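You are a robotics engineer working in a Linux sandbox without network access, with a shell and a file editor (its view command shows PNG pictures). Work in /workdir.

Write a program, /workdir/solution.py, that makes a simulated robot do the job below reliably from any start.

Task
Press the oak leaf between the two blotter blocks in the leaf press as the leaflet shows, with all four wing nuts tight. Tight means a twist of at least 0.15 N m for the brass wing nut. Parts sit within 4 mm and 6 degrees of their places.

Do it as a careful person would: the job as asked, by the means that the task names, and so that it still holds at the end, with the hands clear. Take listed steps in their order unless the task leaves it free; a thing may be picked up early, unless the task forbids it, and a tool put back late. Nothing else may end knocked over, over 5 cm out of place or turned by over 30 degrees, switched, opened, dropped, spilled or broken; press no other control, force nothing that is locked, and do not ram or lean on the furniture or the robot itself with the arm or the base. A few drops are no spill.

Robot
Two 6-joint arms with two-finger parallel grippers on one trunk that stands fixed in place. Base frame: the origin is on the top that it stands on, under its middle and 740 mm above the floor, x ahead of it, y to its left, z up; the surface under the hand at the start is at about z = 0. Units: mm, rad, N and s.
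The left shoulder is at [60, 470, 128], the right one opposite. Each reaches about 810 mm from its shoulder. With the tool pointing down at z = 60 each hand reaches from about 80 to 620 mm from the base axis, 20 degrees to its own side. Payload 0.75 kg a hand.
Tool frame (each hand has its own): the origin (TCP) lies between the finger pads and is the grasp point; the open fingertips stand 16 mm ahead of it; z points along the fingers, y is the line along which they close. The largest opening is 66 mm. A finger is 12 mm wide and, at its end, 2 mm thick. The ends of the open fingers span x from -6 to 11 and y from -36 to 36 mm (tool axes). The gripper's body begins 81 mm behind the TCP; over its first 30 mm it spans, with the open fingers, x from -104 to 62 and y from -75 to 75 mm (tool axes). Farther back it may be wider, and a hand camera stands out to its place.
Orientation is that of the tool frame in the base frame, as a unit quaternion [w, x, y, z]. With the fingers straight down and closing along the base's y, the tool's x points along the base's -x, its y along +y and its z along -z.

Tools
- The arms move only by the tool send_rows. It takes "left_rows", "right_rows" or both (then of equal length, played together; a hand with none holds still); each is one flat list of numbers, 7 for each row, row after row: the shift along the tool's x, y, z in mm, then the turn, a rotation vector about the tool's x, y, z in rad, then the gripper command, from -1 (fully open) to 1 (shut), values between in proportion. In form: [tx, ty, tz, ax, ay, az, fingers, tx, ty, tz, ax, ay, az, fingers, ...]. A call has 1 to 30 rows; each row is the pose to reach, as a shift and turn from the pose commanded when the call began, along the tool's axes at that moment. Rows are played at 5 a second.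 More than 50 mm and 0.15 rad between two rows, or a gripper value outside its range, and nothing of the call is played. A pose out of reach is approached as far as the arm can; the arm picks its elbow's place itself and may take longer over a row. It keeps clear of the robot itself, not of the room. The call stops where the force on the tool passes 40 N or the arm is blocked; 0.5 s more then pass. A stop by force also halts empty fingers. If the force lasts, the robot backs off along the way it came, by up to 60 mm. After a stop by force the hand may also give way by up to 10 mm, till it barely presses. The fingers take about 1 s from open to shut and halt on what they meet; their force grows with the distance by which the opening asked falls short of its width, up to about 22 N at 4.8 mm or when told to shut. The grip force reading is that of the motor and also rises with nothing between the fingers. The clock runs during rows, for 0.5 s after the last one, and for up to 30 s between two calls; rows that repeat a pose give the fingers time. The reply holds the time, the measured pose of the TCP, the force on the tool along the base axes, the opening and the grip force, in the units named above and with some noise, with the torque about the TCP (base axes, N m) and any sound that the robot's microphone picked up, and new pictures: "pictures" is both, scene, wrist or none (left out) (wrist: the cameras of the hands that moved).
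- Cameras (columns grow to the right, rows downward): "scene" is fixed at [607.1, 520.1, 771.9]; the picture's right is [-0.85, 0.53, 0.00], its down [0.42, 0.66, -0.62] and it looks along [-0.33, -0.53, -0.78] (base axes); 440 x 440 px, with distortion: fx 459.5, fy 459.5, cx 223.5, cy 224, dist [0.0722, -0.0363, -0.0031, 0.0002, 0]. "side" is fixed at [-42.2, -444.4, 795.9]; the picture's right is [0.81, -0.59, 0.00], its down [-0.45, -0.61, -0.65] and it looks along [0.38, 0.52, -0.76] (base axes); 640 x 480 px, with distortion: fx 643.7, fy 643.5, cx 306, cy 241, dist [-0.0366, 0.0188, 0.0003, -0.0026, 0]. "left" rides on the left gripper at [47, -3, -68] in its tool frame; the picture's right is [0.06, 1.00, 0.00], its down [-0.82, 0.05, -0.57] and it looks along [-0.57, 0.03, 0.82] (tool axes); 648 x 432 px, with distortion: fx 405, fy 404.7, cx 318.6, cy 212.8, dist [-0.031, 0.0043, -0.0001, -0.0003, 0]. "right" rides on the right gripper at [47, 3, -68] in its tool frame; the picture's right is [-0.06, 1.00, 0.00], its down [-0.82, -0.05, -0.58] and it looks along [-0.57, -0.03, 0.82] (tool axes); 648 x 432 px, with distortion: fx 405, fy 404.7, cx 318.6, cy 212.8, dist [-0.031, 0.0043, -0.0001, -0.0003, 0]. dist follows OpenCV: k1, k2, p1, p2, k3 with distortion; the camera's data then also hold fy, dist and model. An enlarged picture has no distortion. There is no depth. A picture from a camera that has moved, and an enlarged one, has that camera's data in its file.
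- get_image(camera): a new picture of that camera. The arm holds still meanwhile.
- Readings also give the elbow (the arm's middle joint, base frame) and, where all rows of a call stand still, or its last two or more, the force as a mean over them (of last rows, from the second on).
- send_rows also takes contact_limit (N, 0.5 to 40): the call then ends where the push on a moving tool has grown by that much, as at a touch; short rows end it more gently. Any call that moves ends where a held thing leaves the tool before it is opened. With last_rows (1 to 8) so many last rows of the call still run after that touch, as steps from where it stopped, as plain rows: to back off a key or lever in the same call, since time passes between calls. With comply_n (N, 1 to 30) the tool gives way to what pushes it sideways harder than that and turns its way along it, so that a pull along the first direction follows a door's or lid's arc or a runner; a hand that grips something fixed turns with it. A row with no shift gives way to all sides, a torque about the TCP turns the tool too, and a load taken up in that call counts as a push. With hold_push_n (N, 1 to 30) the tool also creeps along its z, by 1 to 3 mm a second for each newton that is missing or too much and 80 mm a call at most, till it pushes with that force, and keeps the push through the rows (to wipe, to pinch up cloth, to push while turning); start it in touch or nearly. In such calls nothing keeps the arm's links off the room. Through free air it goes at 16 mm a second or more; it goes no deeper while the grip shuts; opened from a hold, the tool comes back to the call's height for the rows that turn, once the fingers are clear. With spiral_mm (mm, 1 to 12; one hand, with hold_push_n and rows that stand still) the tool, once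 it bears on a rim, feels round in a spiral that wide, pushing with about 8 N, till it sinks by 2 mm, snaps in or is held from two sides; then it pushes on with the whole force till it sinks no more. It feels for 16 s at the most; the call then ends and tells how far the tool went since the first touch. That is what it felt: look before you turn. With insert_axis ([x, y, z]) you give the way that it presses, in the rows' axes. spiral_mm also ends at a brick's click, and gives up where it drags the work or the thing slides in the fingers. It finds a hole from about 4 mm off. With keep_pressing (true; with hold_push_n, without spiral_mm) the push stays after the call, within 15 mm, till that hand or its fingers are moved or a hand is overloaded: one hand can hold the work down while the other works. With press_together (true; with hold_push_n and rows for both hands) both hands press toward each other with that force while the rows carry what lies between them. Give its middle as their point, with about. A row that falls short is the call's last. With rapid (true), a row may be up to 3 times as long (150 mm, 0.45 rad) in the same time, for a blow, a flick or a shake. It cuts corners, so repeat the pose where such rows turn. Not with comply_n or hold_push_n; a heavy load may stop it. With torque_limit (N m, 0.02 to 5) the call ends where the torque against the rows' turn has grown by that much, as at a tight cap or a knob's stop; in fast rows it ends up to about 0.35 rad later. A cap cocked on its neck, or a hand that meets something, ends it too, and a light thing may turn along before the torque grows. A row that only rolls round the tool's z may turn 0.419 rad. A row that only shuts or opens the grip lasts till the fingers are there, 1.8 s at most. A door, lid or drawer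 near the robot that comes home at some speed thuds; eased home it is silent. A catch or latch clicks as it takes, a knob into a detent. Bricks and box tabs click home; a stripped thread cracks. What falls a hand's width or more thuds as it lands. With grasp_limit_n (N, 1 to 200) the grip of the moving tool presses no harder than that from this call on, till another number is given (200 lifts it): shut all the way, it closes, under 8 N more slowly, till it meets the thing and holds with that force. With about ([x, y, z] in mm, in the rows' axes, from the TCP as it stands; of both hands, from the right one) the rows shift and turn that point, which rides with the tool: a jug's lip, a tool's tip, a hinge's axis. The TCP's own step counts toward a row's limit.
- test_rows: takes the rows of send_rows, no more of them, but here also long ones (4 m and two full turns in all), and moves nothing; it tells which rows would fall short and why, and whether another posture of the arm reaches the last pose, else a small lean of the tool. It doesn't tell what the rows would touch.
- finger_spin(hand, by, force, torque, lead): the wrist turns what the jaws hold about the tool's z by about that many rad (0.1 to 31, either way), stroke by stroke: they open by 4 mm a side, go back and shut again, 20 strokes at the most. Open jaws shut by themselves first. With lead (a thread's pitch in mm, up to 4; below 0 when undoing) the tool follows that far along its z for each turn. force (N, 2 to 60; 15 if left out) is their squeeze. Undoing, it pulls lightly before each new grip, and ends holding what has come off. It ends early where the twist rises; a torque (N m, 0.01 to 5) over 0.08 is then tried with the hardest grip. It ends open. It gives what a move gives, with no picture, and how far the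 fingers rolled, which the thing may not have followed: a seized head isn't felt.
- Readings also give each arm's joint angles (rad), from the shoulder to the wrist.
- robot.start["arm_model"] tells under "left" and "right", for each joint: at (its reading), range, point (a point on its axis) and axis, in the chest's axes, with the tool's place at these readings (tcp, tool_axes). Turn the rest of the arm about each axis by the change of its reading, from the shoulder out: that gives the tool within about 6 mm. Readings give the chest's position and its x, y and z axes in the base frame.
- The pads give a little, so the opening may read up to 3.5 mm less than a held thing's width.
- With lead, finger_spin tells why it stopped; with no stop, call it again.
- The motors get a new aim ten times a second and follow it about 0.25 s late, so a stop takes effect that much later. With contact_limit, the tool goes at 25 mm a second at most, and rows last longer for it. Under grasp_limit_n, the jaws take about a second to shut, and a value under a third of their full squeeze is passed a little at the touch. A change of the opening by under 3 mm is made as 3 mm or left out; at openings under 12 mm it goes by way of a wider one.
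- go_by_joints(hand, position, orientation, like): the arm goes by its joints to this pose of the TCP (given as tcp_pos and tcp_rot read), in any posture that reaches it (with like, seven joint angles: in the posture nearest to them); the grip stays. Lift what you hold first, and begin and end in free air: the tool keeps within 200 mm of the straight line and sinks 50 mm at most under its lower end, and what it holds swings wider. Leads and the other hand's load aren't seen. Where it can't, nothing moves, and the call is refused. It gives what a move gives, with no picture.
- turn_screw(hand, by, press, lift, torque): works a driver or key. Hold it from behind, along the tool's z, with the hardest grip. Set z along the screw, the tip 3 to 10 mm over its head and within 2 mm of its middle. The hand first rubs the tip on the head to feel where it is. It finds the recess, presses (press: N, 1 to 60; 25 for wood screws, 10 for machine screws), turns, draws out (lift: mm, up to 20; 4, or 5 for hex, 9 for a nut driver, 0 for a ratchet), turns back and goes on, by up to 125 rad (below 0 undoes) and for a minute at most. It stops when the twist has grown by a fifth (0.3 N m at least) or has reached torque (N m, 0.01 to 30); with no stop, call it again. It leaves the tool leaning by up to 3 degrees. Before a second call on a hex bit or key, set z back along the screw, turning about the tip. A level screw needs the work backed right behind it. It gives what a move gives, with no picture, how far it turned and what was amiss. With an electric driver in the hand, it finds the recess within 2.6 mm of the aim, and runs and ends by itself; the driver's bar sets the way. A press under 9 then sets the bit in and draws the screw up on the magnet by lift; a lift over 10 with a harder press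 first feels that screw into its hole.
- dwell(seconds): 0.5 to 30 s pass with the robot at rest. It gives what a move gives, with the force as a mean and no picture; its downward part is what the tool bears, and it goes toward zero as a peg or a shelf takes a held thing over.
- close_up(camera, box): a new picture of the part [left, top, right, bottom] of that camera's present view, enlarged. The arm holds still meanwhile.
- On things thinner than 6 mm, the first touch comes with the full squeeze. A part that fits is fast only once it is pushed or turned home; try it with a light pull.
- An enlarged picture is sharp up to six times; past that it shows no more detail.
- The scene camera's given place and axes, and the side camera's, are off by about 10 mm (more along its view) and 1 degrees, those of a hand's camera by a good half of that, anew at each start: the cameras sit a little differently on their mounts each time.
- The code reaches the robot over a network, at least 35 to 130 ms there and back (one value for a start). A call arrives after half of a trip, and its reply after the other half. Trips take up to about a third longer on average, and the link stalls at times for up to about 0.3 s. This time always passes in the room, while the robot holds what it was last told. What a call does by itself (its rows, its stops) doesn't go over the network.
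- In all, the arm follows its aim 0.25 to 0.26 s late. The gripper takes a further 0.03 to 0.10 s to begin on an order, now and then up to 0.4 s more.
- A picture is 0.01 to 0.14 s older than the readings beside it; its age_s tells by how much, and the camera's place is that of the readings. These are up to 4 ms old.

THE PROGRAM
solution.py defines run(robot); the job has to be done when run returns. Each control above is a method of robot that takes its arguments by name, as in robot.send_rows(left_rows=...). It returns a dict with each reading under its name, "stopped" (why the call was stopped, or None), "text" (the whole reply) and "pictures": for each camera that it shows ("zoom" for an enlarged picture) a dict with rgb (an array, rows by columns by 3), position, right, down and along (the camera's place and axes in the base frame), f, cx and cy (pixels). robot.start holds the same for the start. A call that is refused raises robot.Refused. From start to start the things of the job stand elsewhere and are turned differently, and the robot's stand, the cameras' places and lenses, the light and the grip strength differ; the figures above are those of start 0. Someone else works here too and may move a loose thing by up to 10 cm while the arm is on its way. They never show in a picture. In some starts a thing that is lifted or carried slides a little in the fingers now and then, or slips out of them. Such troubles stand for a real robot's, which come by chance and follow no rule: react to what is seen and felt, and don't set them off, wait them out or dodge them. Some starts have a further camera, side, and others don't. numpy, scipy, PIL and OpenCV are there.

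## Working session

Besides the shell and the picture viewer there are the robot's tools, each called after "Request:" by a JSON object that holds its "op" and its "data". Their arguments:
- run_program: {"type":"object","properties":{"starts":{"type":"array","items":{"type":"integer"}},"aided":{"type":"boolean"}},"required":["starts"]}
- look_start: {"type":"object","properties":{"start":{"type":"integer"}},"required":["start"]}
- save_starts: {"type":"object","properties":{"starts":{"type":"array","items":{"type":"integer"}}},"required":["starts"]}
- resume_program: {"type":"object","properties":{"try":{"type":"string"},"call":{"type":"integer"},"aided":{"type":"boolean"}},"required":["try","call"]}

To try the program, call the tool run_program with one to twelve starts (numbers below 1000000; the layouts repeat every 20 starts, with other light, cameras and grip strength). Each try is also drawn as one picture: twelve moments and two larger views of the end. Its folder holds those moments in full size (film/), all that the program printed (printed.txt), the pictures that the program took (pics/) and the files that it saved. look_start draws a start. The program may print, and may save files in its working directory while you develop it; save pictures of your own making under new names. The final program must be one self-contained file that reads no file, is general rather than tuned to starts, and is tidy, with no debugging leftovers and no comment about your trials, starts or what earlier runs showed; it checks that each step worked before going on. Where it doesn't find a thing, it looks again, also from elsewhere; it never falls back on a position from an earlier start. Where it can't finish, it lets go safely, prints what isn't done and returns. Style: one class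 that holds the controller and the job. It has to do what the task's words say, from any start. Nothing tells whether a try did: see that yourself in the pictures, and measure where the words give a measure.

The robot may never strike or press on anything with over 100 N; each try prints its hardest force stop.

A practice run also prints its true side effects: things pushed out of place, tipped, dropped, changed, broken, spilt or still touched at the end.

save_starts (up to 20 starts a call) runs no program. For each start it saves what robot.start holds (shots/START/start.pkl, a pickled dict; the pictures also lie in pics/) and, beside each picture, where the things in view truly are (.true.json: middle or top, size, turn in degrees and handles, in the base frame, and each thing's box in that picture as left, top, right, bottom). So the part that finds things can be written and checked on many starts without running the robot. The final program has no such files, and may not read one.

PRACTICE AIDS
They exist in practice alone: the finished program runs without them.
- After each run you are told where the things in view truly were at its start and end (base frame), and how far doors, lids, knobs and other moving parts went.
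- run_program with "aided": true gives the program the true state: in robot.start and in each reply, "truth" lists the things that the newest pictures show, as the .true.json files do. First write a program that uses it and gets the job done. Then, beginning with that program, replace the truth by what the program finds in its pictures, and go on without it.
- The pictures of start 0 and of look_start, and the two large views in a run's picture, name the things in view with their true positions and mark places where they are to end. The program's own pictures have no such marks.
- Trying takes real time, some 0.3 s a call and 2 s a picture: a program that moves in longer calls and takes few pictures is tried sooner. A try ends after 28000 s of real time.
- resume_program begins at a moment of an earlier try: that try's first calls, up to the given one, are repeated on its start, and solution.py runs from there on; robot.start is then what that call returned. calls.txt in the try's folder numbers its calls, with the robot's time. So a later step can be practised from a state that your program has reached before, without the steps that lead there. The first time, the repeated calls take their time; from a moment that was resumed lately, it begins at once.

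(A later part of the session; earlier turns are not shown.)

```bash
cd /workdir && cat p1_geom.py p4_space.py p5_control.py
```

```text
"""Press the oak leaf between two blotters in the leaf press and tighten its four wing nuts.

All poses are 4 x 4 matrices in the base frame, in mm and rad. The readings of the arms are off
by degrees, so the program first calibrates each arm and its camera on the press base. Every
part is then located by fitting its edges to pictures of the hand cameras.
"""
from contextlib import suppress
from copy import copy
from functools import lru_cache
from itertools import product
from types import SimpleNamespace

import cv2
import numpy as np
from numpy.linalg import inv, norm
from scipy.optimize import least_squares
from scipy.spatial.transform import Rotation

# ---------------------------------------------------------------------------------- poses


def pose(position=(0, 0, 0), rotation=np.eye(3)):
    T = np.eye(4)
    T[:3, :3], T[:3, 3] = rotation, position
    return T


def shift(x=0., y=0., z=0.):
    return pose((x, y, z))


def turn(x=0., y=0., z=0.):
    return pose(rotation=cv2.Rodrigues(np.array([x, y, z], float))[0])


def twist(six):
    """The pose with this shift and rotation vector."""
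    return shift(*six[:3]) @ turn(*six[3:])


def untwist(T):
    return np.r_[T[:3, 3], Rotation.from_matrix(T[:3, :3]).as_rotvec()]


def level(x, y, z, yaw):
    return shift(x, y, z) @ turn(z=yaw)


def yaw_of(T):
    return np.arctan2(T[1, 0] - T[0, 1], T[0, 0] + T[1, 1])


def tilt_of(T):
    return np.arccos(np.clip(T[2, 2], -1, 1))


def levelled(T):
    return level(*T[:3, 3], yaw_of(T))


def wrap(angle, period=2 * np.pi):
    return (angle + period / 2) % period - period / 2


def same_way(T, like):
    """The pose of a thing with two like ends, the way round that is closest to `like`."""
    return T if T[:3, 0] @ like[:3, 0] > 0 else T @ FLIP


def apply(T, points):
    return np.asarray(points, float) @ T[:3, :3].T + T[:3, 3]


DOWN = turn(y=np.pi)  # fingers down, the camera looking along x
FLIP = turn(z=np.pi)

# ----------------------------------------------------------------------------- kinematics

JOINTS = [0, 1, 3, 4, 5, 6]  # the entries of a reading that are real joints
SHOULDER, ROLL = np.eye(6)[[1, 5]]
LONGEST = 594.  # from the shoulder to the wrist
OPEN, SHUT = 67., -1.  # openings to ask of the fingers


def make_arm(name, start):
    """An arm's geometry with all joints at zero, and its state. Both arms count angles alike."""
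    model = start["arm_model"][name]
    at, points, axes, limits = (np.array(model[key], float)[JOINTS]
                                for key in ("at", "point", "axis", "range"))
    T, home_points, signs = shift(*np.round(start["chest position"])), [], []
    for angle, point, axis in zip(at, points, axes):
        home_points.append(apply(T, point))
        signs.append(np.sign((T[:3, :3] @ axis).sum()))
        T = T @ shift(*point) @ turn(*-angle * axis / norm(axis)) @ shift(*-point)
    _, shoulder, elbow, _, wrist, _ = home_points
    return SimpleNamespace(
        name=name, side=np.sign(shoulder[1]), sign=np.array(signs), limits=np.sort(limits.T * signs, 0),
        shoulder=shoulder, upper=(elbow - shoulder) * [1, 0, 1], fore=norm(wrist - elbow),
        hand=norm(apply(T, model["tcp"]) - wrist),
        q=at * signs, command=None, offset=np.zeros(6), opening=OPEN, gap=66.,
        load=None, parked=False)


def forward(arm, q):
    return (shift(*arm.shoulder) @ turn(z=q[0]) @ turn(y=q[1]) @ shift(*arm.upper) @ turn(y=q[2])
            @ shift(z=arm.fore) @ turn(z=q[3]) @ turn(y=q[4]) @ turn(z=q[5]) @ shift(z=arm.hand))


def stretch(arm, T):
    """The distance from the shoulder to the wrist with the tool at T."""
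    return norm(T[:3, 3] - arm.hand * T[:3, 2] - arm.shoulder)


def inverse(arm, T, like, longest=np.inf):
    """The joint angles that reach T, or come closest to it, with the wrist posture of `like`."""
    d, upper = T[:3, 3] - arm.hand * T[:3, 2] - arm.shoulder, norm(arm.upper)
    span = np.clip(norm(d), 50, min(upper + arm.fore - 1e-3, longest))
    heading, lean = np.arctan2(d[1], d[0]), np.arctan2(norm(d[:2]), d[2])
    upper_lean = (lean - np.arccos((span**2 + upper**2 - arm.fore**2) / (2 * span * upper))
                  - np.arctan2(arm.upper[0], arm.upper[2]))
    fore_lean = lean + np.arccos((span**2 + arm.fore**2 - upper**2) / (2 * span * arm.fore))
    W = turn(y=-fore_lean) @ turn(z=-heading) @ T
    options = np.array([[heading, upper_lean, fore_lean - upper_lean,
                         np.arctan2(s * W[1, 2], s * W[0, 2]), s * np.arccos(min(W[2, 2], 1)),
                         np.arctan2(s * W[2, 1], -s * W[2, 0])] for s in (1, -1)])
    return min(options, key=lambda q: norm((q - like)[3:5]))


def route(arm, q, goals, speed=1.):
    """Joint angles, a row apart, along straight lines from q through these poses."""
    path = []
    for goal in goals:
        end, origin = inverse(arm, goal, q, LONGEST + 2), forward(arm, q)[:3, 3]
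        rows = max(norm(goal[:3, 3] - origin) / 28, abs(end - q).max() / .1) / speed
        for share in (1 - np.cos(np.linspace(0, np.pi, int(rows) + 3)[1:])) / 2:
            between = q + share * (end - q)
            T = pose(origin + share * (goal[:3, 3] - origin), forward(arm, between)[:3, :3])
            path.append(inverse(arm, T, between, LONGEST + 2))
        q = end
    return path


def droop(arm, q):
    """How far each joint rests from its command: the middle and half the width of the dead band."""
    lever = (apply(turn(y=q[1]), arm.upper)[0] + arm.fore * np.sin(q[1] + q[2]) - 450) / 100
    weight = arm.load.weight if arm.load else 0
    return (np.array([0, -17 - 3.8 * lever - 4 * weight, -8.5 - 2.3 * weight, 0, 0, 0]) / 1000,
            np.array([2.5, 13.5 + 3.5 * lever, 7, 3, 3, 2.5]) / 1000)


def allowed(arm, q, margin):
    """The closest joint angles that keep this far from the joints' ends."""
    return np.clip(q, arm.limits[0] + margin, arm.limits[1] - margin)


def strain(arm, T):
    """The joint angles for T and how awkward they are, which is infinite out of reach."""
    q = inverse(arm, T, [0, 0, 0, 0, 1.5, 0])
    span = stretch(arm, T)
    if span > LONGEST or q[4] < .35 or (allowed(arm, q - arm.offset, .1) != q - arm.offset).any():
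        return q, np.inf
    return q, (max(span - 550, 0) / 20)**2 + .1 * q[5]**2 + .5 * q[3]**2

# ---------------------------------------------------------------------------------- space

MIDDLE = [(290, 30), (250, 110), (300, -70), (390, 50), (200, 0)]  # where to look for the press
SIDE = [(320, 250), (240, 250), (420, 270), (320, 140), (320, 370)]  # and for parts, on the left
STAGES = [*product((-45, 0, 45), (-38, 38)), *product((-85, -55, 55, 85), [0])]  # on the top plate


def finger_solids(gap):
    """The corners of both fingers in the tool frame."""
    finger = np.array([[9.6, 0, 16], [-.4, 0, 16], [9.6, 1.7, 16], [-.4, 1.7, 16], [23, 29, -50],
                       [-24, 29, -50], [-24, 6.5, -50], [23, 6.5, -50]]) + [0, gap / 2, 0]
    return [finger, finger * [1, -1, 1]]


@lru_cache
def hand_points(gap):
    """Points on the outside of the hand, in the tool frame."""
    points = [along(rectangle(83, 75, z) - [21, 0, 0], 20)[:, :3] for z in (-81, -130)]
    points += [rectangle(14, 14, -64) + [54, 0, 0], circle(50, -200)]
    for finger in finger_solids(gap):
        edges = np.linspace(finger[:4], finger[[7, 6, 4, 5]], 14)
        points += [*edges, *(edges[:, ::2] + edges[:, 1::2]) / 2]
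    return np.vstack(points)


class Trouble(Exception):
    """A step did not work."""


class LeafPress:
    """The controller of both arms and the job."""

    def __init__(self, robot):
        self.robot = robot
        self.arms = self.left, self.right = [make_arm(name, robot.start) for name in ("left", "right")]
        self.calibrated = False
        self.base = None  # the pose of the press base
        self.parts = [make_blotter("lower blotter"), make_leaf(), make_blotter("upper blotter"), make_plate()]
        self.stack = []  # those of the flat parts that are in the press
        self.doubt = False  # whether something went wrong since the stack was last checked
        self.loose = []  # the nuts that were seen lying about
        self.fallen = []  # the places where nuts fell
        self.missed = []  # the tool's poses in the vain tries to pick up a nut
        self.mounted = {}  # for each stud with a nut, the nut's pose in the base's frame
        self.turned = [0.] * 4  # and how far that nut has been turned on
        self.rota, self.tight = [0, 2, 1, 3], set()  # the order of tightening, and the nuts that hold
        self.wall = 465.  # the leaflet's foot is beyond this x

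    # ------------------------------------------------------------------------- controller

    def tool(self, arm):
        """The true pose of the tool."""
        return forward(arm, arm.q + arm.offset)

    def read(self, reply, arm):
        w, *xyz = reply[arm.name + "_tcp_rot"]
        T = pose(reply[arm.name + "_tcp_pos"], Rotation.from_quat([*xyz, w]).as_matrix())
        arm.q = inverse(arm, T, np.array(reply[arm.name + "_joint angles"])[JOINTS] * arm.sign)
        arm.gap, arm.twist = reply[arm.name + "_finger_gap"], reply[arm.name + "_wrist_torque"][2]
        return reply

    def anchor(self, arm):
        """Command a known pose that keeps the arm where it is, for later rows to count from."""
        arm.command = arm.q + droop(arm, arm.q)[0]
        T = forward(arm, arm.command)
        *xyz, w = Rotation.from_matrix(T[:3, :3]).as_quat().tolist()
        self.read(self.robot.go_by_joints(hand=arm.name, position=T[:3, 3].tolist(), orientation=[w, *xyz],
                                          like=np.insert(arm.command * arm.sign, 2, 0).tolist()), arm)

    def play(self, arm, rows, **options):
        """Send rows of a shift, a turn and the fingers' opening, and tell why they stopped."""
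        rows = np.array(rows, float)
        rows[:, 6] = np.clip((33 - rows[:, 6]) / 33.8, -1, 1)
        reply = self.robot.send_rows(**{arm.name + "_rows": rows.ravel().tolist()}, **options)
        self.read(reply, arm)
        return reply["stopped"] or ("out of reach" if "out of reach" in reply["text"] else None)

    def send(self, arm, commands, **options):
        """Send joint commands as rows, with more rows in between where a step is too long."""
        chain = [arm.command]
        for command in commands:
            step = untwist(inv(forward(arm, chain[-1])) @ forward(arm, command))
            count = int(max(norm(step[:3]) / 46, norm(step[3:]) / .14)) + 1
            chain += list(np.linspace(chain[-1], command, count + 1)[1:])
        for first in range(1, len(chain), 30):
            origin, part = inv(forward(arm, arm.command)), chain[first:first + 30]
            stopped = self.play(arm, [[*untwist(origin @ forward(arm, command)), arm.opening]
                                      for command in part], **options)
            if stopped:
                raise Trouble(f"the {arm.name} arm was stopped: {stopped}")
            arm.command = part[-1]

    def move(self, arm, *goals, speed=1.):
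        """Go along straight lines through these true poses, making up for the joints' friction."""
        held, slack = arm.q + arm.offset, arm.command - arm.q - droop(arm, arm.q)[0]
        commands = []
        for q in route(arm, held, goals, speed):
            middle, band = droop(arm, q)
            moving = abs(q - held) > 1.5e-3
            slack = np.where(moving, np.sign(q - held) * band, np.clip(slack, -band, band))
            held = np.where(moving, q, held)
            commands.append(allowed(arm, q - arm.offset + middle + slack, .03))
        arm.parked = False
        self.send(arm, commands)

    def roll(self, arm, angle, step=.4, **options):
        """Turn the hand about its own axis, and tell whether it was stopped."""
        angles = np.linspace(0, angle, int(abs(angle) / step) + 2)[1:]
        stopped = self.play(arm, [[0, 0, 0, 0, 0, a, arm.opening] for a in angles], **options)
        arm.command = arm.command + angle * ROLL
        if stopped:
            self.anchor(arm)
        return stopped

    def lift(self, arm, height, speed=.5):
        self.move(arm, shift(z=height) @ self.tool(arm), speed=speed)

    def trim(self, arm, goal, tolerance):
        """Take out the last millimetres sideways with the wrist, whose joints stick least."""
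        def miss(q):
            T = forward(arm, q + arm.offset)
            return np.r_[goal[:2, 3] - T[:2, 3], 60 * yaw_of(goal @ inv(T))]

        command = arm.q + droop(arm, arm.q)[0]
        for attempt in range(5):
            error = miss(arm.q)
            if attempt and norm(error) < tolerance:
                break
            J = np.transpose([error - miss(arm.q + d) for d in np.eye(6)[3:] * 1e-4]) / 1e-4
            command = command + np.r_[0, 0, 0, np.linalg.solve(J.T @ J + 100 * np.eye(3), J.T @ error)]
            self.send(arm, [command])
            self.send(arm, [command] * 2)

    def approach(self, arm, goal, tolerance=.5):
        """Come down to a pose slowly and exactly."""
        if self.tool(arm)[2, 3] > goal[2, 3] + 22:
            self.move(arm, shift(z=14) @ goal)
        self.move(arm, goal, speed=.3)
        if tolerance:
            self.trim(arm, goal, tolerance)

    def sink(self, arm, goal, height, push):
        """Come down the last millimetres by the shoulder alone, so as not to stray sideways."""
        per_mm = SHOULDER / norm((goal[:3, 3] - arm.shoulder)[:2])
        self.approach(arm, forward(arm, inverse(arm, goal, arm.q) - height * per_mm), .4)
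        LOG(" hover", untwist(inv(goal) @ self.tool(arm)) * [1, 1, 1, 57, 57, 57])
        way = droop(arm, arm.q)[1] * SHOULDER + (self.tool(arm)[2, 3] - goal[2, 3] + push) * per_mm
        self.send(arm, np.linspace(arm.command, arm.command + way, int(height + push) + 2)[1:])
        LOG(" sunk", untwist(inv(goal) @ self.tool(arm)) * [1, 1, 1, 57, 57, 57])

    def set_gap(self, arm, opening, **options):
        arm.opening = opening
        self.send(arm, [arm.command] * 2, **options)

    # ------------------------------------------------------------------------- free space

    def top(self):
        """The pose of the uppermost face in the press."""
        return self.base @ shift(z=sum(part.thickness for part in self.stack))

    def closed(self):
        return any(part.model is plate_model for part in self.stack)

    def tip(self, stud):
        return apply(self.base, STUDS[stud] + [0, 0, STUD_HEIGHT])

    def posts(self):
        """The top and the radius of everything that sticks up."""
        nuts = [nut.T for nut in self.loose] + [self.base @ T for T in self.mounted.values()]
        posts = [(self.tip(stud), STUD_RADIUS) for stud in range(4)]
        posts += [(T[:3, 3] + [0, 0, 11], 18) for T in nuts]
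        return posts + [(apply(self.top(), [0, 0, KNOB_HEIGHT + 10]), 16)] * self.closed()

    def room(self, T, gap, floor=BOARD_TOP, load=np.zeros((0, 3))):
        """How far a hand at T and its load keep off the floor, the press, the leaflet and the pole."""
        points = np.vstack([hand_points(gap), load])
        x, y, z = apply(T, points).T
        if (x - .7 * z > self.wall).any() or (np.hypot(x + .25 * z - 10, y) < 58).any():
            return -np.inf
        distances = [z - floor]
        if self.base is not None:
            local = apply(inv(self.top()) @ T, points)
            distances.append(np.c_[abs(local[:, :2]) - [105, 55], local[:, 2]].max(1))
            distances += [np.maximum(np.hypot(x - top[0], y - top[1]) - radius, z - top[2]) - 2
                          for top, radius in self.posts()]
        return (np.min(distances, 0) - .05 * np.maximum(16 - points[:, 2], 0)).min()

    def travel(self, arm, goal):
        """Go to a pose, as low over the things on the way as is safe."""
        for other in self.arms:
            if other is not arm and not other.parked:
                self.park(other)
        self.cross(arm, goal)

    def cross(self, arm, goal):
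        here = self.tool(arm)
        load = apply(arm.load.held, arm.load.points) if arm.load else np.zeros((0, 3))
        for height in range(60, 200, 12):
            up, over = (shift(z=max(height - T[2, 3], 0)) @ T for T in (here, goal))
            if all(self.room(forward(arm, q), arm.gap, 36, load) > 11
                   for q in route(arm, inverse(arm, up, arm.q), [over], 1.5)):
                break
        self.move(arm, *[T for T, end in ((up, here), (over, goal)) if T[2, 3] > end[2, 3] + 2], goal)

    def park(self, arm):
        self.cross(arm, level(270, 340 * arm.side, 200, 0) @ DOWN)
        arm.parked = True

    # ---------------------------------------------------------------------------- looking

    def aim(self, view):
        """Put a view where the calibration says that its camera was."""
        view.tool = forward(view.arm, view.q + view.arm.offset)
        view.T = view.tool @ view.arm.camera
        return view

    def look(self, arm):
        """A view of the hand's camera, with the fingers masked."""
        view = make_view(self.robot.get_image(camera=arm.name)["pictures"][arm.name])
        axes = (view.T @ inv(arm.mount))[:3, :3]  # given more finely than in the arm's readings
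        arm.q = inverse(arm, pose(forward(arm, arm.q)[:3, 3], axes), arm.q)
        view.arm, view.q = arm, arm.q
        self.aim(view)
        return hide(view, *apply(view.tool, finger_solids(arm.gap)))

    def viewpoints(self, arm, point, distance):
        """The tool poses in reach from which the camera has this point in the middle of its view."""
        poses = []
        for yaw in np.arange(0, 2 * np.pi, np.pi / 12):
            for pitch in np.radians([-10, 0, 10, 20, 35]):
                T = level(*point, yaw) @ DOWN @ turn(y=pitch)
                T = T @ shift(*-apply(arm.camera, [0, 0, distance]))
                if stretch(arm, T) < 580 and strain(arm, T)[1] < np.inf and self.room(T, 66, 110) > 0:
                    poses.append(T)
        return poses

    def overlook(self, arm, point, distance, *views):
        """Look at a point as steeply from above as the arm can, from elsewhere than these views."""
        def cost(T):
            (q, awkward), camera = strain(arm, T), T @ arm.camera
            alike = sum(max(120 - norm(camera[:3, 3] - view.T[:3, 3]), 0) for view in views)
            return 6 * camera[2, 2] + .5 * awkward + .15 * norm(q - arm.q) + .1 * alike

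        poses = self.viewpoints(arm, point, distance)
        if poses:
            self.travel(arm, min(poses, key=cost))
        if arm.gap < 60:
            self.set_gap(arm, OPEN)
        return self.look(arm)

    # ------------------------------------------------------------------------ calibration

    def fit_fingers(self, arm):
        """Measure where the camera sits by how it sees its own fingers."""
        self.anchor(arm)
        self.set_gap(arm, OPEN)
        view = make_view(self.robot.get_image(camera=arm.name)["pictures"][arm.name])
        tool = forward(arm, arm.q)
        arm.mount = inv(tool) @ view.T
        found = best(fit([view], finger_model(arm.gap), tool, [10, 10, 12, .008, .008, .008],
                         (40, 30, 20, 12, 6, 4, 3), tool @ shift(*d))
                     for d in product((-10, 0, 10), (-8, 0, 8), (-16, -5, 5, 16)))
        if found.share < .75:
            raise Trouble(f"the {arm.name} camera does not see its fingers")
        arm.fingers_seen = inv(view.T) @ found.T, whitener(found, [.1, .1, .2, .002, .002, .002])
        arm.camera = inv(arm.fingers_seen[0])

    def sight_base(self, view, guesses):
        """The view with the base's pose as its camera sees it, in a list that may be empty."""
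        found = best(fit([view], base_model, guess, [15, 15, 15, .08, .08, .1], WIDE) for guess in guesses)
        if found is None or found.share < .63 or found.support < 110:
            return []
        if self.base is None:
            self.base = level(*found.T[:2, 3], BASE_TOP, yaw_of(found.T))
        return [(view, inv(view.T) @ found.T, whitener(found, [.3, .3, .4, .002, .002, .0015]))]

    def base_candidates(self, view):
        guesses = candidates(view, base_model, on_plane(view, view.K[:2, 2], BASE_TOP), 3)
        return guesses if self.base is None else [same_way(T, self.base) for T in guesses] + [self.base]

    def calibrate(self, sightings):
        """Fit the joints' offsets, the cameras' mounts and the base's pose to views of the base."""
        spread = np.r_[np.tile([.03, .008, .008, .05, .05, .05, 9, 9, 9, .01, .01, .01], 2), 50, 50, 1, 1]
        guess = level(*self.base[:2, 3], BASE_TOP, yaw_of(self.base))

        def residuals(x):
            for arm, values in zip(self.arms, x[:24].reshape(2, 12)):
                arm.offset, arm.camera = values[:6], arm.mount @ twist(values[6:])
            self.base = guess @ level(*x[24:])
            return np.concatenate(
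                [x / spread]
                + [arm.fingers_seen[1] @ untwist(arm.camera @ arm.fingers_seen[0]) for arm in self.arms]
                + [weights @ untwist(inv(self.base) @ self.aim(view).T @ seen)
                   for view, seen, weights in sightings])

        x = least_squares(residuals, np.zeros(len(spread)), x_scale=spread, max_nfev=8).x
        return residuals(least_squares(residuals, x, x_scale=spread, loss="soft_l1", f_scale=2,
                                       max_nfev=8).x)

    def survey(self):
        """Find the base and calibrate both arms on it."""
        self.base, sightings = None, []
        for arm in self.arms:
            self.fit_fingers(arm)
        for place in MIDDLE:
            if not sightings:
                view = self.overlook(self.left, (*place, BASE_TOP), 330)
                sightings = self.sight_base(view, self.base_candidates(view))
        if not sightings:
            raise Trouble("the press base was not found")
        views = [view]
        for arm in (self.right, self.left):
            poses = self.viewpoints(arm, self.base[:3, 3], 260)
            if not poses:
                raise Trouble("the press base is out of reach")
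            joints = np.array([strain(arm, T)[0] for T in poses]) * [1, 1, 1, 2, 2, 1]
            chosen = [np.argmin(abs(joints[:, 3]) + abs(joints[:, 5]))]
            while len(chosen) < 5:
                chosen.append(norm(joints[:, None] - joints[chosen], axis=2).min(1).argmax())
            for k in sorted(chosen, key=lambda k: joints[k, 5] * -np.sign(arm.q[5])):
                self.travel(arm, poses[k])
                views.append(self.look(arm))
                sightings += self.sight_base(views[-1], self.base_candidates(views[-1]))
        LOG("misfit0", np.sqrt(np.mean(self.calibrate(sightings)**2)), len(sightings), show(self.base))
        sightings = sum((self.sight_base(self.aim(view), [self.base]) for view in views), [])
        misfit = np.sqrt(np.mean(self.calibrate(sightings)**2))
        LOG("misfit", misfit, len(sightings), show(self.base))
        if misfit > 1.5 or min(sum(view.arm is arm for view, _, _ in sightings) for arm in self.arms) < 4:
            raise Trouble("the views of the press base do not agree")
        self.calibrated, self.origin = True, self.base[:2, 3]
```

```bash
cd /workdir && cat p6_job.py
```

```text
    # --------------------------------------------------------------------------- handling

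    def over_press(self, points):
        return (abs(apply(inv(self.base), points)[..., :2]) < [105, 55]).all(-1)

    def floor(self, point):
        """The height of what lies under a point."""
        return self.top()[2, 3] if self.over_press(point) else BOARD_TOP

    def holds(self, arm, slack=0):
        """Whether the fingers are as far apart as their load is wide."""
        grip = arm.load.grip
        return max(0 if grip.rough else grip.width - 5.5 - slack, .8) < arm.gap < grip.width + 3

    def take(self, arm, part, grip):
        """Pick up a part, with the hand in front of it."""
        self.set_gap(arm, grip.opening)
        self.move(arm, part.T @ grip.T @ shift(z=-14))
        self.approach(arm, part.T @ grip.T, .7)
        if grip.push:
            self.send(arm, [inverse(arm, forward(arm, arm.command) @ shift(z=grip.push), arm.command)] * 3)
        LOG(" at", untwist(inv(part.T @ grip.T) @ self.tool(arm))[:3])
        self.set_gap(arm, SHUT, grasp_limit_n=part.squeeze)
        part.grip, part.held, arm.load = grip, inv(self.tool(arm)) @ part.T, part
        LOG(" gap", arm.gap, grip.width)
        if not self.holds(arm):
            arm.load = None
            raise Trouble(f"the fingers missed the {part.name}")
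        self.lift(arm, 22)

    def inspect(self, arm):
        """Measure how the load sits in the fingers, and return the view of all else."""
        view, part = self.look(arm), arm.load
        fits = []
        for deeper in (0, 4, 8):
            if not fits or best(fits).share < .65:
                guess = view.tool @ shift(z=-deeper) @ part.held
                fits += [fit([view], part.model, guess, [3, 3, 2, .06, .06, .06], WIDE, shift(x, y) @ guess)
                         for x, y in product((-3, 0, 3), repeat=2)]
        found, guess = best(fits), view.tool @ part.held
        LOG(" held", part.name, round(found.share, 2), untwist(inv(guess) @ found.T) * [1, 1, 1, 57, 57, 57], arm.gap)
        if found.share < .35 or not self.holds(arm, 4):
            raise Trouble(f"the {part.name} has slipped")
        part.held = inv(view.tool) @ found.T
        return hide(view, apply(found.T, part.points))

    def release(self, arm, height, back=0):
        """Open the fingers a little, draw them back and take the hand up."""
        arm.load = None
        gap = arm.gap
        for more in (4.5, 11):  # in two steps, as a light part may spring aside
            self.set_gap(arm, min(gap + more, OPEN), grasp_limit_n=200)
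        if back:
            self.move(arm, self.tool(arm) @ shift(z=-back), speed=.3)
        self.lift(arm, 12, .3)
        self.lift(arm, height - 12, 1)

    def put_back(self, arm):
        """Put the load back where it was taken, unless it is a nut that sits on its stud."""
        part, T = arm.load, self.tool(arm)
        if not self.holds(arm, 8):
            way = (part.T - T)[:2, 3]  # the hand went on a little after it lost the part
            part.T = shift(*T[:2, 3] + way * 45 / max(norm(way), 45), BASE_TOP)
            self.fallen += [part.T[:3, 3]] * (part.model is nut_model)
        elif all(norm(T[:3, 3] - self.tip(stud)) > 32 for stud in self.mounted):
            self.lift(arm, max(130 - T[2, 3], 5))
            self.cross(arm, shift(z=25) @ part.T @ inv(part.held))
            with suppress(Trouble):
                self.approach(arm, shift(z=2) @ part.T @ inv(part.held), 1)
            self.anchor(arm)

    def withdraw(self):
        """Free the hands and take them away."""
        for arm in self.arms:
            if not arm.parked:
                self.anchor(arm)
                if arm.load:
                    self.put_back(arm)
                self.release(arm, 40, 15)
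                self.park(arm)

    def recover(self):
        """Free the hands, and look anew for what may have moved."""
        self.withdraw()
        self.loose = []
        if self.calibrated:
            with suppress(Trouble):  # a fallen part may cover it
                self.find_press(self.nearest(self.base[:3, 3]))

    # -------------------------------------------------------------------------- the press

    def fit_press(self, view, base):
        """Fit the press as it is now to a view, beginning with the base at this pose."""
        rise = inv(self.base) @ self.top()
        if self.closed():
            view = hide(view, *[apply(base @ T, NUT_POINTS) for T in self.mounted.values()])
            found = fit([view], plate_model, base @ rise, [5, 5, .2, .005, .005, .04], WIDE)
            found.T[2, 3] = self.top()[2, 3]
        else:
            view = hide(view, *[apply(base @ rise, box_points(74, 28, rise[2, 3]))] * bool(self.stack))
            found, rise = fit([view], base_model, base, [5, 5, 3, .01, .01, .04], WIDE), np.eye(4)
        found.T = levelled(found.T) @ inv(rise)
        return found

    def refit_press(self, view, support=30):
        """Correct the press's pose by a view, and tell whether the view shows it well enough."""
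        found = self.fit_press(view, self.base)
        LOG(" press", round(found.share, 2), round(found.support), untwist(inv(self.base) @ found.T)[[0, 1, 2, 5]] * [1, 1, 1, 57])
        shown = found.share > (.55 if self.closed() else .42) and found.support > support
        if shown:
            self.base = found.T
        return shown

    def find_press(self, arm):
        """Find the press again, which may have been moved."""
        model, z = (plate_model, self.top()[2, 3]) if self.closed() else (base_model, BASE_TOP)
        for place in [self.base[:2, 3]] + MIDDLE:
            view = self.overlook(arm, (*place, z), 270)
            fits = [self.fit_press(view, self.base)]
            if fits[0].share < .75:
                fits += [self.fit_press(view, shift(z=self.base[2, 3] - z) @ same_way(guess, self.base))
                         for guess in candidates(view, model, (*place, z), 4)]
            found = best(fits)
            moved = norm(found.T[:2, 3] - self.base[:2, 3])
            LOG(" find press", round(found.share, 2), round(found.support), show(found.T))
            if found.share > (.6 if moved > 4 else .45) and found.support > 80:
                for part in self.stack:
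                    part.T = found.T @ inv(self.base) @ part.T
                self.base, self.origin = found.T, found.T[:2, 3] if moved > 20 else self.origin
                return
        raise Trouble("the press was not found")

    # ------------------------------------------------------------------ finding flat parts

    def ranked(self, part, views, guesses, spread, share):
        """The fits to views that may be this part and not a thing like it, the likeliest first."""
        others = [self.base] + [other.T for other in self.parts
                                if other is not part and other.model is part.model and other.T is not None]
        near = (self.base if part.T is None else part.T)[:3, 3]
        whole = len(views) * sum(len(group[0]) for group in part.model(np.array([0, 0, 1e4])))
        fits = [fit(views, part.model, guess, spread, (32,) * (len(views) > 1) + WIDE[1:]) for guess in guesses]
        fits = sorted((found for found in fits if found.share > share and found.support > .65 * share * whole),
                      key=lambda found: norm(found.T[:3, 3] - near) / 1200 + .15 * tilt_of(found.T)
                      - found.support / whole)
        return [found for k, found in enumerate(fits)
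                if not any(norm((rival.T - found.T)[:3, 3]) < 15 for rival in fits[:k] * (len(views) > 1))
                and not any((abs(untwist(inv(same_way(T, found.T)) @ found.T))
                             < [90, 12, 5.5, .2, .1, .2]).all() for T in others)]

    def find_level(self, part, view, place):
        """The pose of a flat part that lies level in a view, or None."""
        guesses = candidates(view, part.model, place, 4, part.period)
        fits = self.ranked(part, [view], guesses, [8, 8, 8, .04, .04, .08], .75)
        LOG("  level", ["%.2f %d %.3f" % (f.share, f.support, tilt_of(f.T)) for f in fits[:2]])
        return levelled(fits[0].T) if fits and tilt_of(fits[0].T) < .06 else None

    def find_slanted(self, part, views, place):
        """The pose of a flat part that lies anyhow in two views, or None."""
        spread, guesses = [20, 20, 20, .3, .3, .2], []
        for view in views:
            poses = candidates(view, part.model, place, 4, part.period)
            poses += slanted_candidates(view, part.model, place, part.period)
            guesses += [found.T for found in self.ranked(part, [view], poses, spread, .35)[:8]]
        fits = self.ranked(part, views, guesses, spread, .65)
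        LOG("  slanted", ["%.2f %d" % (f.share, f.support) for f in fits[:4]])
        if not fits:
            return None
        return levelled(fits[0].T) if tilt_of(fits[0].T) < .05 else fits[0].T

    def find_near(self, arm, part, place):
        """The pose of a flat part that shows around a place, or None."""
        view = self.overlook(arm, place, 300)
        T = None if self.doubt else self.find_level(part, view, place)
        if T is None:
            T = self.find_slanted(part, [view, self.overlook(arm, place, 300, view)], place)
        return T

    def find(self, arm, part):
        """Search for a flat part, first where it was last seen."""
        places = [(x, y * arm.side, part.rest) for x, y in SIDE]
        if part.T is not None:
            places = [part.T[:3, 3], self.top()[:3, 3]] + places
        for place in places:
            T = self.find_near(arm, part, place)
            if T is not None and norm(T[:3, 3] - place) > 70:  # look again with it in the middle
                T = self.find_near(arm, part, T[:3, 3])
            if T is not None:
                part.T, part.home = T, levelled(T) if part.home is None else part.home
                LOG(part.name, show(T))
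                return
        raise Trouble(f"the {part.name} was not found")

    def arm_by(self, part):
        """The arm on whose side a flat part is laid out."""
        return self.right if part.model is plate_model else self.left

    def take_stock(self):
        """See where the flat parts lie. The leaflet stands beyond them."""
        for part in self.parts:
            self.find(self.arm_by(part), part)
            self.wall = max(self.wall, min(part.T[0, 3] + 65, 510))
        self.doubt = False

    # ---------------------------------------------------------------- handling flat parts

    def edge_grips(self, part, handles):
        """The grips across a flat part at these handles, each with how bad it is."""
        for x, z, width in handles:
            ends = apply(part.T, [(x, width / 2, z), (x, -width / 2, z)])
            depth = np.clip(min(end[2] - self.floor(end) for end in ends) + 1, 2, part.depth)
            push = 5 * (part.model is leaf_model and depth < part.depth)
            for yaw in np.arange(0, 2 * np.pi, np.pi / 12 if part.model is plate_model else np.pi):
                for lean in np.radians([0, 10, -10, 20, -20, 30, -30, 38]):
                    yield (make_grip(grasp((x, 0, z), yaw, lean, depth, 4), width, push),
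                           8 * abs(lean) + abs(np.sin(yaw)) + abs(x) / 15)

    def face_grips(self, part):
        """The grips on both faces of a flat part, over one of its long edges, each with how bad it is."""
        for (x, _, width), side in product(part.handles, (1, -1)):
            edge = shift(x, side * width / 2, -part.thickness / 2) @ turn(x=-side * np.pi / 2)
            for yaw, lean in product((0, np.pi), np.radians([0, 20, -20])):
                yield (make_grip(edge @ grasp((0, 0, 0), yaw, lean, 11), part.thickness, side=side),
                       2 + 4 * abs(lean) + abs(x) / 15)

    def plan_carry(self, arm, part):
        """The best grip and the best way round for a part on the stack, if it can go there at once."""
        plans = []
        for grip, bad in self.edge_grips(part, part.handles[:1]):
            for place in (shift(z=part.thickness), level(0, 0, part.thickness, np.pi)):
                poses = [shift(z=z) @ T @ grip.T for T in (part.T, self.top() @ place) for z in (7, 40)]
                cost = bad + sum(strain(arm, T)[1] for T in poses)
                if cost < np.inf and all(self.room(T, 66, 0) > -3 for T in poses):
                    plans.append((cost, grip, place))
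        return min(plans, key=lambda plan: plan[0])[1:] if plans else None

    def plan_rescue(self, arm, part):
        """The best grip for a part that lies badly and the pose in which to let it go, if there is one."""
        plans, half = [], part.points[:, 1].max()
        on_blotter = part.model is leaf_model and self.floor(part.T[:3, 3]) > BASE_TOP + 5
        grips = list(self.edge_grips(part, part.handles))
        for grip, bad in grips + list(self.face_grips(part)) * (part.model is not plate_model):
            poses = [part.T @ grip.T @ shift(z=-back) for back in (0, 10, 25, 45)]
            bad += sum(strain(arm, T)[1] for T in poses[::3]) + 4 * (np.pi - tilt_of(poses[0]))**2
            bad += 6 * tries(part, grip.T[:3, 3])
            bad += 9 * (on_blotter and grip.opening > 56)  # the fingers would close on the blotter
            if bad == np.inf:
                continue
            room = min(self.room(T, grip.opening, min(BOARD_TOP, part.T[2, 3] - part.thickness)) for T in poses)
            bad += min(room + 1, 0)**2 / 3
            for way in [np.eye(4), FLIP] * int(room > -4.5):
                goal = part.home @ way
                if grip.side:  # slanted, so that it falls flat on the stack
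                    goal = (self.top() @ way @ shift(y=-grip.side * half) @ turn(x=grip.side * .65)
                            @ shift(0, grip.side * half, part.thickness))
                cost = bad + strain(arm, goal @ grip.T)[1]
                if cost < np.inf and self.room(shift(z=5) @ goal @ grip.T, grip.opening) > 0:
                    plans.append((cost, grip, goal))
        LOG(" rescue", ["%.1f %d %d" % (p[0], p[1].side, p[1].T[0, 3]) for p in sorted(plans, key=lambda plan: plan[0])[:12:2]])
        return min(plans, key=lambda plan: plan[0])[1:] if plans else None

    def nudge(self, arm, part):
        """Push a part away from the press by its edge, with the fingers shut."""
        x, y, _ = apply(inv(self.base), part.T[:3, 3])
        outward, plans = self.base[:2, :2] @ [x if abs(x) > 105 else .7 * x, y], []
        for point, tangent in part.model(np.array([0, 0, 1e4]))[0][0].reshape(-1, 2, 3):
            way = np.cross([0, 0, 1], part.T[:3, :3] @ tangent)
            tips = apply(part.T, point * [1, 1, 0] - [0, 0, 4 + part.thickness / 3]) - 7 * way
            bad = abs(point @ tangent) / 15 - 9 * way[:2] @ outward / norm(outward) + 2 * tries(part, point)
            for yaw, lean in product((np.pi / 2, -np.pi / 2), (0, .35)):
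                T = grasp(tips, np.arctan2(way[1], way[0]) + yaw, lean, 0, 4)
                ends = [T, shift(*(36 + 3 * part.thickness) * way) @ T]
                cost = bad + 6 * lean + sum(strain(arm, end)[1] for end in ends)
                if cost < np.inf and all(self.room(shift(z=4) @ end, 0, -9) > 0 for end in ends):
                    plans.append((cost, point, *ends))
        if not plans:
            raise Trouble(f"the {part.name} lies out of reach")
        _, point, begin, end = min(plans, key=lambda plan: plan[0])
        part.tried.append(point)
        self.travel(arm, shift(z=50) @ begin)
        self.set_gap(arm, SHUT, grasp_limit_n=200)
        self.approach(arm, shift(z=6) @ begin, 1)
        self.move(arm, begin, end, speed=.25)
        LOG(" nudged", (inv(part.T) @ begin)[:3, 3], (end - begin)[:3, 3], (self.tool(arm) - end)[:3, 3])
        self.lift(arm, 50)

    def fetch(self, arm, part, grip):
        """Pick up a flat part, after a close look unless that would show it edge on."""
        part.tried.append(grip.T[:3, 3])
        self.travel(arm, part.T @ grip.T @ shift(z=-45))
        if not grip.side:
            found = fit([self.look(arm)], part.model, part.T, [5, 5, 2, .015, .015, .05], WIDE)
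            LOG(" refit", round(found.share, 2), round(found.support), untwist(inv(part.T) @ found.T) * [1, 1, 1, 57, 57, 57])
            if found.share < (.6 if len(part.tried) < 3 else .4):
                raise Trouble(f"the {part.name} has moved")
            part.T = levelled(found.T) if tilt_of(part.T) < .01 else found.T
        self.take(arm, part, grip)
        part.tried = []

    def rescue(self, arm, part):
        """Take a part that has fallen or sits badly to where it can be gripped well."""
        plan = self.plan_rescue(arm, part)
        if plan is None or (len(part.tried) % 4 == 3 and not self.over_press(part.T[:3, 3])):
            return self.nudge(arm, part)
        grip, goal = plan
        self.fetch(arm, part, grip)
        part.T = goal
        self.lift(arm, 30)
        self.travel(arm, shift(z=30) @ goal @ inv(part.held))
        if not grip.side:
            with suppress(Trouble):  # as a part that hangs aslant has to be put down, too
                self.inspect(arm)
        self.approach(arm, shift(z=2) @ goal @ inv(part.held), 1)
        self.release(arm, 40, 25 * abs(grip.side))

    def check(self, arm, part):
        """Look at a part that was put down, and add it to the stack if it sits well."""
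        self.set_gap(arm, OPEN)
        view = self.look(arm)
        found = best(fit([view], part.model, part.T, [4, 4, 3, .01, .01, .05], reaches, part.T @ shift(y=y))
                     for y in (0, -4, 4) for reaches in (WIDE, WIDE[3:]))
        if not self.refit_press(hide(view, apply(found.T, part.points))):
            raise Trouble("the press is not where it was")
        error = untwist(inv(self.top() @ part.place) @ found.T)
        LOG(" check", round(found.share, 2), error[[0, 1, 2, 5]] * [1, 1, 1, 57])
        if found.share < .7 or norm(error[:2]) > min(1.9 + .6 * part.misses, 3.5) or abs(error[5]) > .07:
            part.misses += 1
            raise Trouble(f"the {part.name} does not sit in its place")
        self.stack.append(part)

    def review(self, arm):
        """Make sure that the uppermost part in the press still sits well."""
        if self.stack:
            self.find_press(arm)
            self.stack[-1].misses += 1
            self.check(arm, self.stack.pop())
        self.doubt = False

    def lay(self, arm, part):
        """Lay the blotter or leaf in the hand on the stack."""
        over = shift(z=self.tip(0)[2] + 16 - self.top()[2, 3]) @ self.top() @ part.place @ inv(part.held)
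        aside = self.base[:2, 1] * np.sign(self.base[:2, 1] @ (arm.shoulder - self.base[:3, 3])[:2])
        self.travel(arm, shift(*55 * aside) @ over)
        found = self.fit_press(self.inspect(arm), self.base)
        LOG(" aside", round(found.share, 2), round(found.support), untwist(inv(self.base) @ found.T)[[0, 1, 5]] * [1, 1, 57])
        if found.share < .4 or norm(found.T[:3, 3] - self.base[:3, 3]) > 8:
            raise Trouble("the press is not where it was")
        self.move(arm, over, shift(z=13) @ self.top() @ part.place @ inv(part.held), speed=.7)
        if not self.refit_press(self.inspect(arm), 12):
            raise Trouble("the press is not where it was")
        lowest = apply(inv(part.held), np.vstack(finger_solids(arm.gap)))[:, 2].min()
        goal = shift(z=2 + max(-lowest - part.thickness, 0)) @ self.top() @ part.place
        self.approach(arm, goal @ inv(part.held))
        LOG(" put", untwist(inv(goal) @ self.tool(arm) @ part.held) * [1, 1, 1, 57, 57, 57])
        part.T = self.top() @ part.place
        self.release(arm, 55)
        self.check(arm, part)

    def close(self, arm, plate):
        """Lower the top plate in the hand over the studs."""
        def height():
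            return (self.tool(arm) @ plate.held - seat)[2, 3]

        seat, studs = self.top() @ plate.place, self.tip(0)[2] - self.top()[2, 3]
        self.travel(arm, shift(z=studs + 16) @ seat @ inv(plate.held))
        self.inspect(arm)
        self.sink(arm, shift(z=studs) @ seat @ inv(plate.held), 8, 10)
        LOG(" in", untwist(inv(seat) @ self.tool(arm) @ plate.held) * [1, 1, 1, 57, 57, 57])
        if height() < studs - 5.5:
            self.move(arm, shift(z=1.5) @ seat @ inv(plate.held), speed=.15)
        LOG(" seat", untwist(inv(seat) @ self.tool(arm) @ plate.held) * [1, 1, 1, 57, 57, 57])
        if 7 < height() < studs + 4:  # it rests on the studs, so feel round for them
            self.anchor(arm)
            self.play(arm, [[0, 0, 0, 0, 0, 0, SHUT]] * 3, hold_push_n=3, spiral_mm=6,
                      insert_axis=(-self.tool(arm)[2, :3]).tolist())
            self.anchor(arm)
            LOG(" felt", untwist(inv(seat) @ self.tool(arm) @ plate.held) * [1, 1, 1, 57, 57, 57])
        if height() > 7:
            raise Trouble("the top plate did not go over the studs")
        plate.T = seat
        self.release(arm, 50)
        found = fit([self.overlook(arm, seat[:3, 3], 250)], plate_model, seat, [4, 4, 4, .04, .04, .04], WIDE)
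        LOG(" plate", round(found.share, 2), untwist(inv(seat) @ found.T) * [1, 1, 1, 57, 57, 57])
        if found.share < .55 or not self.accept_plate(plate, found.T):
            raise Trouble("the top plate does not lie flat on the blotter")

    def accept_plate(self, plate, T):
        """Add the top plate to the stack if it lies flat on it at this pose, and tell whether it does."""
        T, height = same_way(T, self.base), BASE_TOP + sum(part.thickness for part in self.parts)
        error = untwist(inv(level(*self.base[:2, 3], height, yaw_of(self.base))) @ T)
        if (abs(error) < [12, 12, 4, .06, .06, .1]).all():
            self.stack.append(plate)
            self.base = level(*T[:2, 3], BASE_TOP, yaw_of(T))
        return self.closed()

    def add_part(self, part):
        """Take the next flat part a step further on its way into the press."""
        arm = self.arm_by(part)
        if arm is self.right and not self.doubt:
            self.find_press(arm)
        self.find(arm, part)
        if arm is self.right and self.accept_plate(part, part.T):
            return
        plan = self.plan_carry(arm, part)
        on_press = self.over_press(apply(part.T, part.points)).any() and norm((part.T - part.home)[:2, 3]) > 12
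        if plan is None or on_press or tilt_of(part.T) > .5 or len(part.tried) > 1:
            self.doubt = True
            self.rescue(arm, part)
        elif self.doubt:
            self.review(arm)
        else:
            grip, part.place = plan
            if arm is self.right:  # the plate will hide the studs, so measure them now, in the same posture
                self.travel(arm, shift(z=70) @ self.top() @ part.place @ grip.T)
                self.refit_press(self.look(arm))
            self.fetch(arm, part, grip)
            (self.close if arm is self.right else self.lay)(arm, part)
```

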